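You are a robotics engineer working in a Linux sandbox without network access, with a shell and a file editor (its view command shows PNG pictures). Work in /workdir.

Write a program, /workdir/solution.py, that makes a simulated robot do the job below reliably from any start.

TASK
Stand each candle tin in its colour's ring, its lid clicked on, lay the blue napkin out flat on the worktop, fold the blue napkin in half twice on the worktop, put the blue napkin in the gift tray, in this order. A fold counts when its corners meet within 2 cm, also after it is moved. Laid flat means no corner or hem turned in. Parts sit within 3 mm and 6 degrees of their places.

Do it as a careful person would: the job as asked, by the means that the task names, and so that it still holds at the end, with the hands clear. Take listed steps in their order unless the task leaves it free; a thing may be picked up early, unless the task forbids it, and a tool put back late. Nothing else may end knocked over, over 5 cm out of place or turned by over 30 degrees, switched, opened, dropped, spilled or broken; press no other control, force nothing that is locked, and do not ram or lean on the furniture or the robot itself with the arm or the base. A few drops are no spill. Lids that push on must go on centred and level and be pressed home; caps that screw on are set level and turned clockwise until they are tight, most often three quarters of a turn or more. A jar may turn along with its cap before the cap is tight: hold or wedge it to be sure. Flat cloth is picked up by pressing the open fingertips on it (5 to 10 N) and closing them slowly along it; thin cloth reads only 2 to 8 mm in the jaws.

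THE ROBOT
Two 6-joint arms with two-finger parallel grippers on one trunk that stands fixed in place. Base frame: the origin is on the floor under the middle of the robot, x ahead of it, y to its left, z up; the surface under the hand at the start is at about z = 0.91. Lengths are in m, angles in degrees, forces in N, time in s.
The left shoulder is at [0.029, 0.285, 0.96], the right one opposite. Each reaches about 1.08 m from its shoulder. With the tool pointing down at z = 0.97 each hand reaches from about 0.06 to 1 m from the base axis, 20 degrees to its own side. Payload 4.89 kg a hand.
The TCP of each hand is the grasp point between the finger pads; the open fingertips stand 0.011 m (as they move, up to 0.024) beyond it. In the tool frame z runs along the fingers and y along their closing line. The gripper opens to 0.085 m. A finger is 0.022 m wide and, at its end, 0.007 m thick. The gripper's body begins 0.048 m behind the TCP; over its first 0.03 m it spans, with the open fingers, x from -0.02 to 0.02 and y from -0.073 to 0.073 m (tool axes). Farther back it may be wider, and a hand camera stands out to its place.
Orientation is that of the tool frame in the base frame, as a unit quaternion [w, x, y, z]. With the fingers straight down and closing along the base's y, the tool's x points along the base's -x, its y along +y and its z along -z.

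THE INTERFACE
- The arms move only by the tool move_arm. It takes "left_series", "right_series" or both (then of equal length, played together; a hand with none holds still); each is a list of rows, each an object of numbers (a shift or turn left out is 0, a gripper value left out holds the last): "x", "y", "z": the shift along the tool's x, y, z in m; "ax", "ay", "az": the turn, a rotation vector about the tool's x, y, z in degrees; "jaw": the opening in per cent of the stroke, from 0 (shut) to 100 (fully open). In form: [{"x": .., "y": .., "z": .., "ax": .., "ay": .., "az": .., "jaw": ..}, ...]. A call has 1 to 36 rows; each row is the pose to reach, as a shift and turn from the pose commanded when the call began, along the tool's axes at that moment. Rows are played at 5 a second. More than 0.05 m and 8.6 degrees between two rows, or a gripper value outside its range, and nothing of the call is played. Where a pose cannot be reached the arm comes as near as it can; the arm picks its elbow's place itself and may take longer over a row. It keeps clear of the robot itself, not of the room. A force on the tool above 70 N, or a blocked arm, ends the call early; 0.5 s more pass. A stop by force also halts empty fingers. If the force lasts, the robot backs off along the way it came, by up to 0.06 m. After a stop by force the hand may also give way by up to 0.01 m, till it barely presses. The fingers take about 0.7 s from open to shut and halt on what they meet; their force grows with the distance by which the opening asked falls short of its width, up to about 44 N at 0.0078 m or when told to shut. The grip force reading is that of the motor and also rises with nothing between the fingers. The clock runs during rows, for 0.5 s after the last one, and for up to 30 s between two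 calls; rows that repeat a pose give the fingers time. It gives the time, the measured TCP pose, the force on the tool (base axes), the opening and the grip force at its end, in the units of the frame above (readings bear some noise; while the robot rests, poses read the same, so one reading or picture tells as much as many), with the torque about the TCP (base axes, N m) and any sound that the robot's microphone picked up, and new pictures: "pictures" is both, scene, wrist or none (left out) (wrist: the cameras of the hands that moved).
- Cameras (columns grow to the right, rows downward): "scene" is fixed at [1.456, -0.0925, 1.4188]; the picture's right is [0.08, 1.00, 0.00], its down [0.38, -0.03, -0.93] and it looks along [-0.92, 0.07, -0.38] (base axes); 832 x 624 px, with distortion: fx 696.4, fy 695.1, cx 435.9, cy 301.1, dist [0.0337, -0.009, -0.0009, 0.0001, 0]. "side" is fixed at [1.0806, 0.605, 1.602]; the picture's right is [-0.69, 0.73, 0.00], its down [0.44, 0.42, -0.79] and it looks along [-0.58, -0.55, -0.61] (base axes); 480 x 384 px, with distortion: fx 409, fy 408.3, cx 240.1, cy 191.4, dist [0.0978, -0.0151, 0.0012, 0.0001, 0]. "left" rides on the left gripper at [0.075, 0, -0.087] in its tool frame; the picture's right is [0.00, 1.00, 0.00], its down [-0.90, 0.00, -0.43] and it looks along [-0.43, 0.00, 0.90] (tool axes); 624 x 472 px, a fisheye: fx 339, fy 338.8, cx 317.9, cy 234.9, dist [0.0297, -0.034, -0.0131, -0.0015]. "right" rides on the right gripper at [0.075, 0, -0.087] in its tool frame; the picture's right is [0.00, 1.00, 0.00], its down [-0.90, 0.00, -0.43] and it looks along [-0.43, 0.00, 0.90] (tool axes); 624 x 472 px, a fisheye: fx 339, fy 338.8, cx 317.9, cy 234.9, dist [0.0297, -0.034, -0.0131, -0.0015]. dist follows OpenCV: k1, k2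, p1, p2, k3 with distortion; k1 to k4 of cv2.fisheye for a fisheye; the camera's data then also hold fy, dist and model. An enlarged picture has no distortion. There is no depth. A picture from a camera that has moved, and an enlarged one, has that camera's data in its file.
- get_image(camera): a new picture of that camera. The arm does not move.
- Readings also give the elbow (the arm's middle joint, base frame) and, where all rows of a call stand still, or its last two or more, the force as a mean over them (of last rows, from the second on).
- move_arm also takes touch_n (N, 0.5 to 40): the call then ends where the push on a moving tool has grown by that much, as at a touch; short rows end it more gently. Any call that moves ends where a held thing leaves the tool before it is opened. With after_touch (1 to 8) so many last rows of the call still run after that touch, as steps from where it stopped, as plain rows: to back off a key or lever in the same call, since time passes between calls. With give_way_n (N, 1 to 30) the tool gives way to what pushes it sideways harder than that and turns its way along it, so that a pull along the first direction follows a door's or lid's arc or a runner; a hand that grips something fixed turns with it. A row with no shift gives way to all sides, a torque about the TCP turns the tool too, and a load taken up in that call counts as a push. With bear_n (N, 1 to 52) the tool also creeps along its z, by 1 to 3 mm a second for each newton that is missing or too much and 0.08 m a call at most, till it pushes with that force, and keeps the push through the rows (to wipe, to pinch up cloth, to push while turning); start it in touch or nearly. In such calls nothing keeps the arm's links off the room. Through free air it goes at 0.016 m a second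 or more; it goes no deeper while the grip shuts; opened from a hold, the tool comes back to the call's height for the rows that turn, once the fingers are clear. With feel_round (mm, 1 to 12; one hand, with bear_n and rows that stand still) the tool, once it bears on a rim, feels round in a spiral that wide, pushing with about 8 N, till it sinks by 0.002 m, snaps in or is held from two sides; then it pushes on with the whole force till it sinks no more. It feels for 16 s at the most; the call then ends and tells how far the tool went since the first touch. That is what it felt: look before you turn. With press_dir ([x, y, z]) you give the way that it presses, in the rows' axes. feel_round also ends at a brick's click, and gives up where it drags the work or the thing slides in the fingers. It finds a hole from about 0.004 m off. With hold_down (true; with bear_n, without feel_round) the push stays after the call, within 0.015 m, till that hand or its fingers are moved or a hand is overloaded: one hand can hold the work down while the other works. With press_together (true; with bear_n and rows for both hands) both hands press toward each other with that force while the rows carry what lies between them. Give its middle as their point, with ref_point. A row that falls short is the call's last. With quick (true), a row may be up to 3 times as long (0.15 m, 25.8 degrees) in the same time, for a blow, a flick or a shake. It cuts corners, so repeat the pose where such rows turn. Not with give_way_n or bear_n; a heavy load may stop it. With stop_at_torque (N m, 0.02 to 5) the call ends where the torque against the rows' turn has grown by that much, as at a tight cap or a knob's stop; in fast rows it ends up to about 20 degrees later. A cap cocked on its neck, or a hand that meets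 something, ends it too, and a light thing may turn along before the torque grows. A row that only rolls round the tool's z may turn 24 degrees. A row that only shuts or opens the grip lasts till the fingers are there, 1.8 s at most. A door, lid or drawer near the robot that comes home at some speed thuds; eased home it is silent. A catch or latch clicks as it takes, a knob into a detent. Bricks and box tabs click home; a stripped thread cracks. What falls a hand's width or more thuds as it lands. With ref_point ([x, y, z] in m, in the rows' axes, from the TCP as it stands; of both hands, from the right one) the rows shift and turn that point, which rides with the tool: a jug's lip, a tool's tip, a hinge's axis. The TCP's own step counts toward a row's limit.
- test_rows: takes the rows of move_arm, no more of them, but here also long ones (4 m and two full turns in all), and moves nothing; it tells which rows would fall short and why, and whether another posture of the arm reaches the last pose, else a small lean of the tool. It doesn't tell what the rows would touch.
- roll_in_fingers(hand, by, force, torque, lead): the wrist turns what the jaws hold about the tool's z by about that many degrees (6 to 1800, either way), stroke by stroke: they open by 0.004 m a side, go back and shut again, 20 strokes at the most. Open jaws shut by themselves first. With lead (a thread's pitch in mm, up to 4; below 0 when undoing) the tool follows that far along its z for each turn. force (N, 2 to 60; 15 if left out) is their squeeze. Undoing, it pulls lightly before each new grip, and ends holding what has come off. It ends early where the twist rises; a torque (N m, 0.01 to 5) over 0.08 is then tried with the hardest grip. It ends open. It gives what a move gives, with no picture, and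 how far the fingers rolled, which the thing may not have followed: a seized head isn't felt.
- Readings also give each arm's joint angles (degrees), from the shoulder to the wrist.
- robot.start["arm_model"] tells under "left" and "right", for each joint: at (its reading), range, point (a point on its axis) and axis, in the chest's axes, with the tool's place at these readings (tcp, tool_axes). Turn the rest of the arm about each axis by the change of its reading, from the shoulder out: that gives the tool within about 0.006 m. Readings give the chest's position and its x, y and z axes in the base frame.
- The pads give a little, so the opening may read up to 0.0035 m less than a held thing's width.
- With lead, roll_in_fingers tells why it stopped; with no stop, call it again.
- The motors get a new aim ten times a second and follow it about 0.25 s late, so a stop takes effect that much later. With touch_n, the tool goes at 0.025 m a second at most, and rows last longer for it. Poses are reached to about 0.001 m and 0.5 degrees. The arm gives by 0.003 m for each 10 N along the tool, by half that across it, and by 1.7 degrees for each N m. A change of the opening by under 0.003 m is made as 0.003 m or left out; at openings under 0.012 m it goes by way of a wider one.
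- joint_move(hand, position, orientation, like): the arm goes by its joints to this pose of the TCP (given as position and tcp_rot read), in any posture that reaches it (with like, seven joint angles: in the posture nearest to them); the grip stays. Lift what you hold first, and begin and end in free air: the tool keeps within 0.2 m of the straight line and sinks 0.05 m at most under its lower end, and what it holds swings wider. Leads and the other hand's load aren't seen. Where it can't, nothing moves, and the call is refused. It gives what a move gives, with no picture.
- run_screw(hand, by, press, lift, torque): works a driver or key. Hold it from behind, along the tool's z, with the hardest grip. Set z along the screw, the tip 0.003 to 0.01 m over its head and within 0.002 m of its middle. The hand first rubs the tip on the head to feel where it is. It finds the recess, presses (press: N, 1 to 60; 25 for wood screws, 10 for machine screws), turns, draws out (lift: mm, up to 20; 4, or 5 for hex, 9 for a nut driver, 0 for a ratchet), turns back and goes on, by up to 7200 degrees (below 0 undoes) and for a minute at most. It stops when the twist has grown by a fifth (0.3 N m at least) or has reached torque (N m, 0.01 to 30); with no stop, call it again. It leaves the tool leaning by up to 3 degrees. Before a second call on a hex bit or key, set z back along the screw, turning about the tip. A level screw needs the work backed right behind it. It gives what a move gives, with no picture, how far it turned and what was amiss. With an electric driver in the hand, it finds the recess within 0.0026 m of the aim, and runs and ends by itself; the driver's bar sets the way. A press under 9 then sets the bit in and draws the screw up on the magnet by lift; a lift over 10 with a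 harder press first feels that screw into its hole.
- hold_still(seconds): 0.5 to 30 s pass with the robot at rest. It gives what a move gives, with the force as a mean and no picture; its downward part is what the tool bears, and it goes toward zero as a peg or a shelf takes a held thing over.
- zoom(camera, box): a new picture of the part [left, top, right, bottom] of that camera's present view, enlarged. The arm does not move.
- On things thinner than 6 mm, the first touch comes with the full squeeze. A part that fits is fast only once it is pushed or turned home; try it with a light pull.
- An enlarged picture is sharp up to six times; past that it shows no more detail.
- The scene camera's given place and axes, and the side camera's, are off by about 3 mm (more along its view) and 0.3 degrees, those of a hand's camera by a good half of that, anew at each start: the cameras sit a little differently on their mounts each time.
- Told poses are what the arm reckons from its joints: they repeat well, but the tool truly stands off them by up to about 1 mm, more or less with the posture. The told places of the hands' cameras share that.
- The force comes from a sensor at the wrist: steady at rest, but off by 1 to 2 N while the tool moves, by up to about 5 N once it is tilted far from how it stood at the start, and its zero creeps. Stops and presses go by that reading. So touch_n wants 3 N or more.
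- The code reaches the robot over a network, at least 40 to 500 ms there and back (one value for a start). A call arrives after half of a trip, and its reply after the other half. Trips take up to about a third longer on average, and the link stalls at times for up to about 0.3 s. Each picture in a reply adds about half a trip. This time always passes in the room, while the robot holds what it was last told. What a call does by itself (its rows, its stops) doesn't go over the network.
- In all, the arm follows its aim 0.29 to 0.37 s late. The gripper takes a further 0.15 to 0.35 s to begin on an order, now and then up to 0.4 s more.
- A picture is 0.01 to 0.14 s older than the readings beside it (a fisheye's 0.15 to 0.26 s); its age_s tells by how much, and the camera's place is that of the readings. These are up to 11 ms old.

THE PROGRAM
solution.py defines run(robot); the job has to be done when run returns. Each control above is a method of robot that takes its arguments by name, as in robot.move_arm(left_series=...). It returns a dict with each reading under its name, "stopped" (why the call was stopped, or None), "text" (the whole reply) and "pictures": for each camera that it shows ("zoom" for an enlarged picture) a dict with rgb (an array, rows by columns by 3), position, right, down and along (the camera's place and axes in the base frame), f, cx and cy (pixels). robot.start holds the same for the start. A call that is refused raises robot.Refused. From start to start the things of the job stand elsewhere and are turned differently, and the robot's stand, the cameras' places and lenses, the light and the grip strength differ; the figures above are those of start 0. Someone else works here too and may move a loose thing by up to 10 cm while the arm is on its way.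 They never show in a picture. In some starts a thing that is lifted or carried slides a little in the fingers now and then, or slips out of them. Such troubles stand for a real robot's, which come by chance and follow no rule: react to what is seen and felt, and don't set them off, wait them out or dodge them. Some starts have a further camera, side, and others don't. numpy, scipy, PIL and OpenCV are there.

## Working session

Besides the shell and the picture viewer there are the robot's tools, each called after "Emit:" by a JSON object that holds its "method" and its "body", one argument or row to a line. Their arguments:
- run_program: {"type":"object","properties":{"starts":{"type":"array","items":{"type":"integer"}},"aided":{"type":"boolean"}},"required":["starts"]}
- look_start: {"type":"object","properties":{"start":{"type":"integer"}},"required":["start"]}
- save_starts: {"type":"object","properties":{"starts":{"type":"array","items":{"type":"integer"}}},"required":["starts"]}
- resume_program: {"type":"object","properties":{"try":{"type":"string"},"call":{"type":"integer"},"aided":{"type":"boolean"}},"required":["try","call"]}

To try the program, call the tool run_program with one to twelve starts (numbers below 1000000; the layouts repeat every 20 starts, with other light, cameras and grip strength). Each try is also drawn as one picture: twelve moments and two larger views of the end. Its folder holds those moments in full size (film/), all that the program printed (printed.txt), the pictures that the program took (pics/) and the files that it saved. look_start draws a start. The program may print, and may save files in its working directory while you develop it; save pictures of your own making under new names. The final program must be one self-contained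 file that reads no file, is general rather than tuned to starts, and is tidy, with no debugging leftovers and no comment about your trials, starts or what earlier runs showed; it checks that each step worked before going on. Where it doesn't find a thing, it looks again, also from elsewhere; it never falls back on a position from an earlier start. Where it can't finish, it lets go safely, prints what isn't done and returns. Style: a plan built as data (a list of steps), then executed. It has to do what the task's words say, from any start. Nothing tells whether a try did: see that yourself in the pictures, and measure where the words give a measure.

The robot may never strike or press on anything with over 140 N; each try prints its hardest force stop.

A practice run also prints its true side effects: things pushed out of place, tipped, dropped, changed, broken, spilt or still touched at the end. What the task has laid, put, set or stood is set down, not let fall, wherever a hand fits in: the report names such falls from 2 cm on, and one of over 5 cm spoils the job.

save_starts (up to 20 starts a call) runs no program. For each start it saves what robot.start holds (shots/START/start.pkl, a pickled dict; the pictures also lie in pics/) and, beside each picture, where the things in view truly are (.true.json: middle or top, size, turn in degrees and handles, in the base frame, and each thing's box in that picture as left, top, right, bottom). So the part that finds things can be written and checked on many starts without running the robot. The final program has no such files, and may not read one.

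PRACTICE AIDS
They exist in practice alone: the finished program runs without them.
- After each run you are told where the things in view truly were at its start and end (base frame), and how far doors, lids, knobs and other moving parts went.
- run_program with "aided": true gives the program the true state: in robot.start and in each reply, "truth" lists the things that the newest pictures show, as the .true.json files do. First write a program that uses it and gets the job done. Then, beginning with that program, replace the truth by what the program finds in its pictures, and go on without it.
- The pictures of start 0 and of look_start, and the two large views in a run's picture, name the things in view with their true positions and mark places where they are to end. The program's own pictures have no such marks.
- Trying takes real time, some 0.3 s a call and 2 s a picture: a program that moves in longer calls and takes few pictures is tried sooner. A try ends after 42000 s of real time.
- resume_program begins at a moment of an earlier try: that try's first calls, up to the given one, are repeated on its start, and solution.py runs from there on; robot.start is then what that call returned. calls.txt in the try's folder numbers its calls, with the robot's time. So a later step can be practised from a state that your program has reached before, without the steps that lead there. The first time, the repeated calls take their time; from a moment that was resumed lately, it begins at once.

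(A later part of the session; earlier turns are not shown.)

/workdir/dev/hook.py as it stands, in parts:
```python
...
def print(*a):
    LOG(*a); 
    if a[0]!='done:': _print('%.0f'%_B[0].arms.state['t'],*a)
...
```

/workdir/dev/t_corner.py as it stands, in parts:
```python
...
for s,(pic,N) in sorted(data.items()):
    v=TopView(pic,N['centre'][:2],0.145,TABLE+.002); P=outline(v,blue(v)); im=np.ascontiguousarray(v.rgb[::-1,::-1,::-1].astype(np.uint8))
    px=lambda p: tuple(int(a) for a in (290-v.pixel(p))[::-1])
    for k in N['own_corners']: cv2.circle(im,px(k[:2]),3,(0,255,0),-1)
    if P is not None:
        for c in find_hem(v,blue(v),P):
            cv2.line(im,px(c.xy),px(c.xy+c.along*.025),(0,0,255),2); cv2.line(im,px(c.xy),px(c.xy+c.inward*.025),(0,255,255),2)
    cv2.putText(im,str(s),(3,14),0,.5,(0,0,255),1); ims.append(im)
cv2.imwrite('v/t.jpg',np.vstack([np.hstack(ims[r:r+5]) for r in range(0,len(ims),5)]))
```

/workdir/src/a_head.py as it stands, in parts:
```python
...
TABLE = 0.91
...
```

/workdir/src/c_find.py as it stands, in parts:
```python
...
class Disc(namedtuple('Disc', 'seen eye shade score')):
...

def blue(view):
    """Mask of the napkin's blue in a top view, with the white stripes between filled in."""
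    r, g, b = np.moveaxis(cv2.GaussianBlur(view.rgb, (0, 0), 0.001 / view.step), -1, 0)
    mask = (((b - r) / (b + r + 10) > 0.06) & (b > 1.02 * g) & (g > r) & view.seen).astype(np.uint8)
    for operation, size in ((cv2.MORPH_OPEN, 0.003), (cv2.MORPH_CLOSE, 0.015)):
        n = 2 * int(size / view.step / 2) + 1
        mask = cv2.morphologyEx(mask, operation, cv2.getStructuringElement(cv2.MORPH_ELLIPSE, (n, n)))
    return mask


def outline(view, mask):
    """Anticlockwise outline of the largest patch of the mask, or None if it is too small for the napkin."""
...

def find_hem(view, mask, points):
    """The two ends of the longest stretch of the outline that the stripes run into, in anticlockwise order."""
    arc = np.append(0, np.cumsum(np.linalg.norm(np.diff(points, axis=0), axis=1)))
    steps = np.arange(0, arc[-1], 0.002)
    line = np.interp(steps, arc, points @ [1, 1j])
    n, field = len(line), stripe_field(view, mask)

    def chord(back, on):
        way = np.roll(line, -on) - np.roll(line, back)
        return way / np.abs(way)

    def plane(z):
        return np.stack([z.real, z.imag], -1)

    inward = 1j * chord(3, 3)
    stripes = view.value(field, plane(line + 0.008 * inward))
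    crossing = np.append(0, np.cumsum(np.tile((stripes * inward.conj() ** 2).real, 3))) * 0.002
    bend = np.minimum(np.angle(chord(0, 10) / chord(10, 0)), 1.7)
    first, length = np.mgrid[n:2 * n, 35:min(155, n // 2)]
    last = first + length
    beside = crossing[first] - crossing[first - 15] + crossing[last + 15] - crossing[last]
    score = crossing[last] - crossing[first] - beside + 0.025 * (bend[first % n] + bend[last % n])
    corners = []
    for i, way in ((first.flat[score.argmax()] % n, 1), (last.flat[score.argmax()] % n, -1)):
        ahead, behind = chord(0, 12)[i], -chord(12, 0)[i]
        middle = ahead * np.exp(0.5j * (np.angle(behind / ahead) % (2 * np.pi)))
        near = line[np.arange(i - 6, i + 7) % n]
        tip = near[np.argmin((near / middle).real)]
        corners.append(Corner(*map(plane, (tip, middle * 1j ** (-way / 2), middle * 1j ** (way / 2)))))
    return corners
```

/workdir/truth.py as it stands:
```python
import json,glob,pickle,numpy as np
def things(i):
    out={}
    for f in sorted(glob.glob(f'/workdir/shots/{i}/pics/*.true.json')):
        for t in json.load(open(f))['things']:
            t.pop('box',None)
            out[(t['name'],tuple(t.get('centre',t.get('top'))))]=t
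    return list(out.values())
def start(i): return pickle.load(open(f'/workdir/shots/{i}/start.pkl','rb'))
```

View /workdir/v/t.jpg

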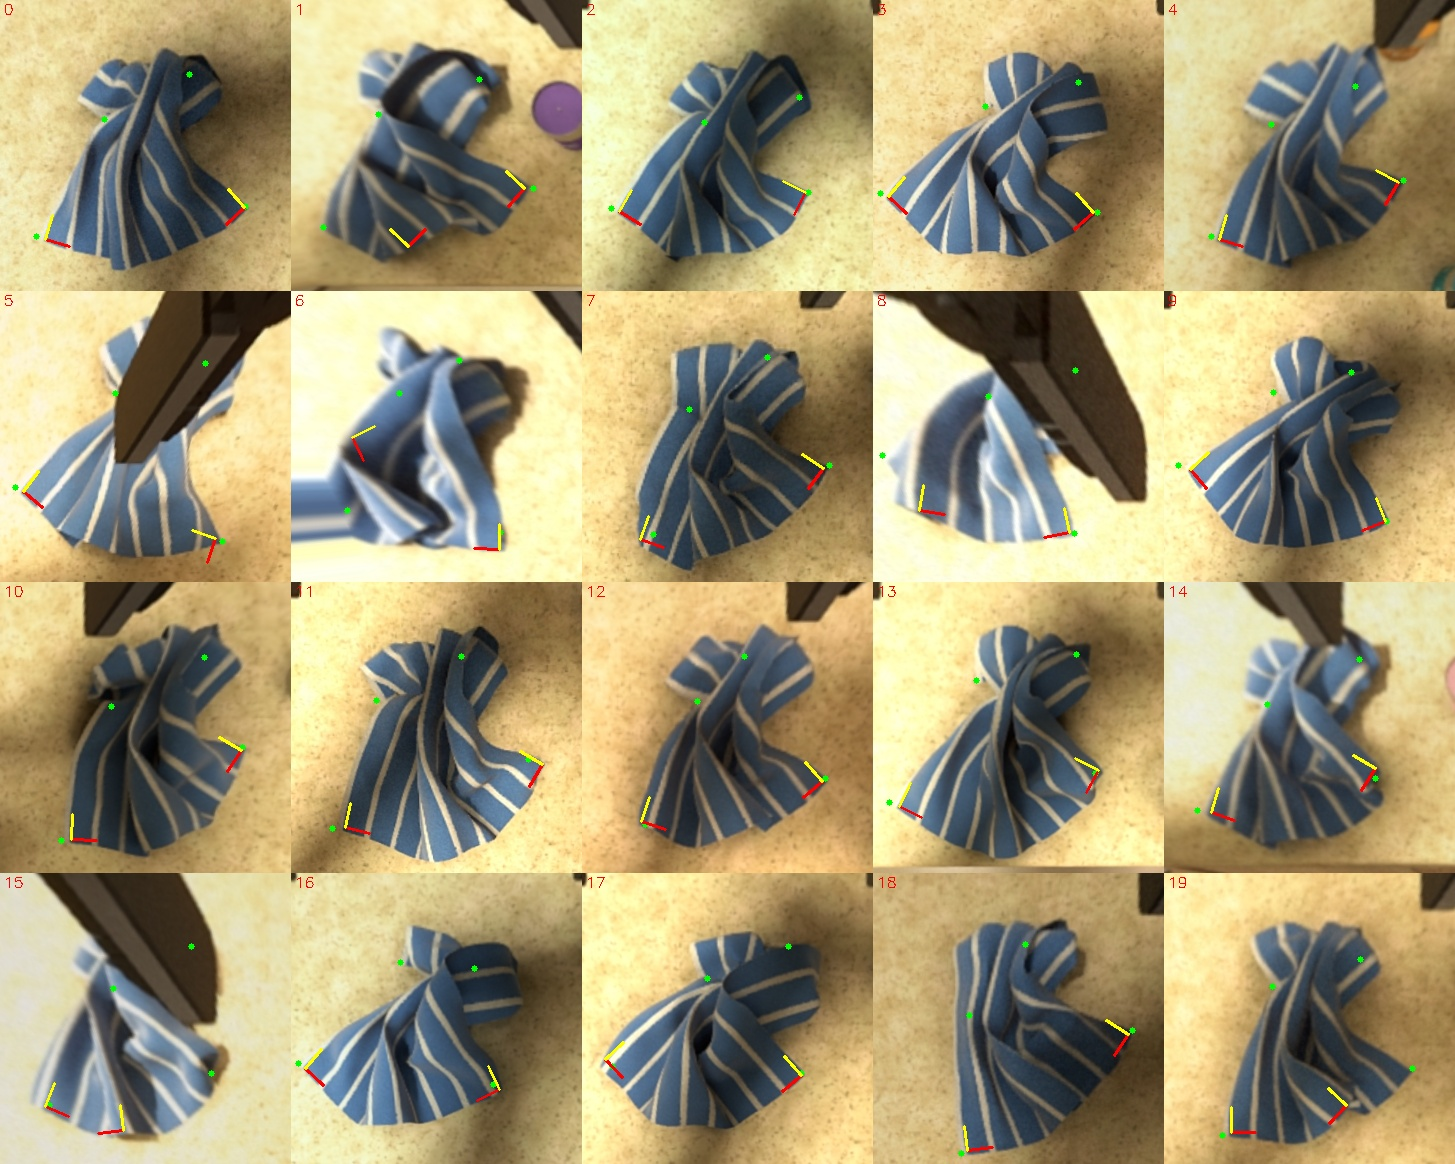

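```bash
cd /workdir && python - <<'E'
s=open('src/c_find.py').read()
s=s.replace("score = crossing[last] - crossing[first] - beside + 0.025 * (bend[first % n] + bend[last % n])",
"score = crossing[last] - crossing[first] - beside + 0.025 * (bend[first % n] + bend[last % n]) + 0.0007 * length")
s=s.replace("np.mgrid[n:2 * n, 35:min(155, n // 2)]","np.mgrid[n:2 * n, 35:min(150, int(0.42 * n))]")
open('src/c_find.py','w').write(s)
E
python dev/t_corner.py; python - <<'E'
import sys; sys.path.insert(0,'/workdir')
import truth as TR, numpy as np
for i in range(20):
    th=TR.things(i); T=[t for t in th if t['name']=='gift tray' and 'top' in t][0]['top']; N=[t for t in th if t['name']=='blue napkin'][0]
    print(i,'T',np.round([T[0],T[1]+.076],3),'nap',np.round(np.array(N['centre'][:2])-[T[0]-.145,T[1]+.076],3),'tin max y',round(max(t.get('top',t.get('centre'))[1] for t in th if 'tin' in t['name'] or 'lid' in t['name'])-T[1]-.076,3), 'side' in TR.start(i)['pictures'])
E
```

```text
0 T [0.605 0.44 ] nap [ 0.153 -0.365] tin max y -0.56 True
1 T [0.655 0.44 ] nap [ 0.141 -0.427] tin max y -0.517 True
2 T [0.555 0.34 ] nap [ 0.158 -0.394] tin max y -0.566 True
3 T [0.655 0.49 ] nap [ 0.164 -0.41 ] tin max y -0.64 True
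4 T [0.705 0.44 ] nap [ 0.201 -0.437] tin max y -0.525 True
5 T [0.705 0.34 ] nap [ 0.161 -0.364] tin max y -0.567 True
6 T [0.705 0.39 ] nap [ 0.156 -0.401] tin max y -0.539 True
7 T [0.605 0.44 ] nap [ 0.164 -0.418] tin max y -0.593 True
8 T [0.705 0.39 ] nap [ 0.167 -0.383] tin max y -0.573 True
9 T [0.605 0.39 ] nap [ 0.161 -0.393] tin max y -0.608 True
10 T [0.555 0.44 ] nap [ 0.15  -0.391] tin max y -0.557 True
11 T [0.505 0.29 ] nap [ 0.158 -0.394] tin max y -0.558 True
12 T [0.655 0.34 ] nap [ 0.197 -0.433] tin max y -0.624 True
13 T [0.605 0.34 ] nap [ 0.141 -0.392] tin max y -0.564 True
14 T [0.605 0.29 ] nap [ 0.134 -0.392] tin max y -0.556 True
15 T [0.655 0.34 ] nap [ 0.174 -0.378] tin max y -0.586 True
16 T [0.605 0.49 ] nap [ 0.161 -0.355] tin max y -0.563 True
17 T [0.555 0.39 ] nap [ 0.166 -0.378] tin max y -0.568 True
18 T [0.555 0.49 ] nap [ 0.2   -0.379] tin max y -0.579 True
19 T [0.655 0.29 ] nap [ 0.187 -0.385] tin max y -0.594 True
```

View /workdir/v/t.jpg

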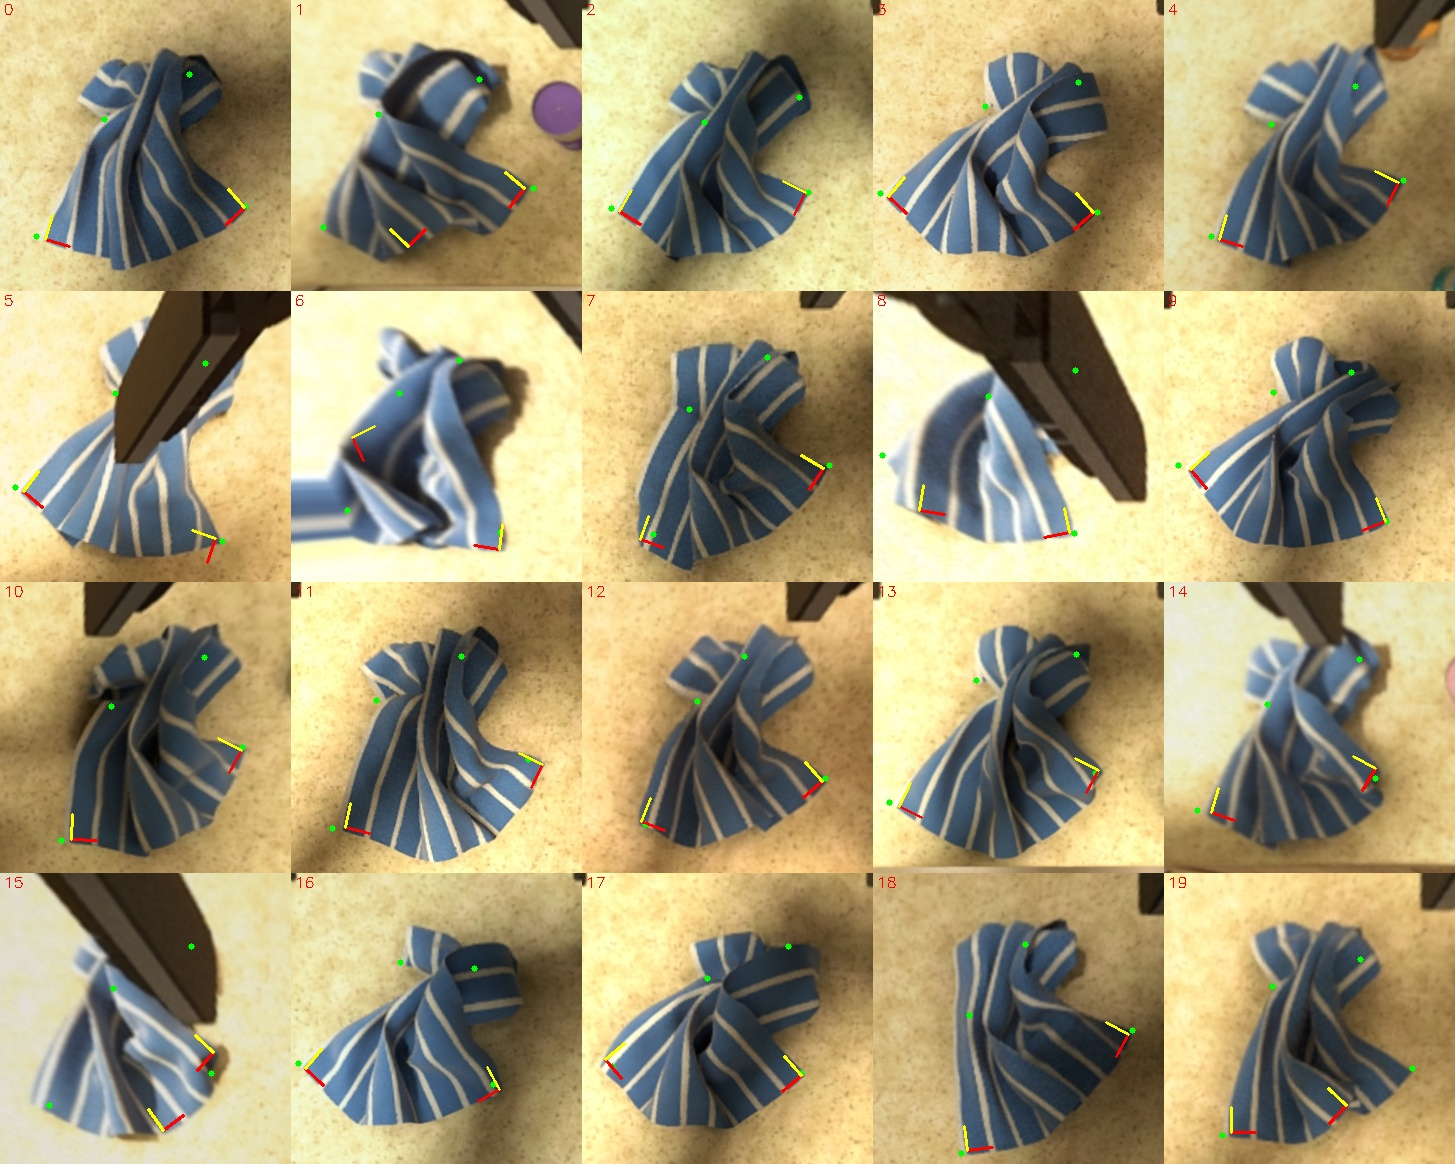

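```bash
cd /workdir && python - <<'E'
s=open('src/c_find.py').read()
s=s.replace('''    for operation, size in ((cv2.MORPH_OPEN, 0.003), (cv2.MORPH_CLOSE, 0.015)):
        n = 2 * int(size / view.step / 2) + 1
        mask = cv2.morphologyEx(mask, operation, cv2.getStructuringElement(cv2.MORPH_ELLIPSE, (n, n)))
    return mask
''','''    return morphed(view, morphed(view, mask, cv2.MORPH_OPEN, 0.003), cv2.MORPH_CLOSE, 0.015)
''')
s=s.replace('''def blue(view):''','''def morphed(view, mask, operation, size):
    n = 2 * int(size / view.step / 2) + 1
    return cv2.morphologyEx(mask, operation, cv2.getStructuringElement(cv2.MORPH_ELLIPSE, (n, n)), borderValue=0)


def blue(view):''')
s=s.replace('''def find_hem(view, mask, points):
    """The two ends of the longest stretch of the outline that the stripes run into, in anticlockwise order."""
''','''def find_hem(view, mask):
    """The two ends of the longest stretch of the outline that the stripes run into, in anticlockwise order."""
    points = outline(view, morphed(view, mask, cv2.MORPH_CLOSE, 0.06))
''')
s=s.replace("0.025 * (bend[first % n] + bend[last % n]) + 0.0007 * length","0.03 * (bend[first % n] + bend[last % n]) + 0.0007 * length")
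s=s.replace("bend = np.minimum(np.angle(chord(0, 10) / chord(10, 0)), 1.7)","bend = np.minimum(np.angle(chord(0, 15) / chord(15, 0)), 1.7)")
open('src/c_find.py','w').write(s)
t=open('dev/t_corner.py').read()
t=t.replace("find_hem(v,blue(v),P)","find_hem(v,blue(v))").replace("0.145,TABLE","0.2,TABLE").replace("290-v.pixel","400-v.pixel").replace("ims.append(im)","ims.append(cv2.resize(im[55:-55,55:-55],(200,200),interpolation=cv2.INTER_AREA))")
open('dev/t_corner.py','w').write(t)
E
python dev/t_corner.py
```

```text
(no output)
```

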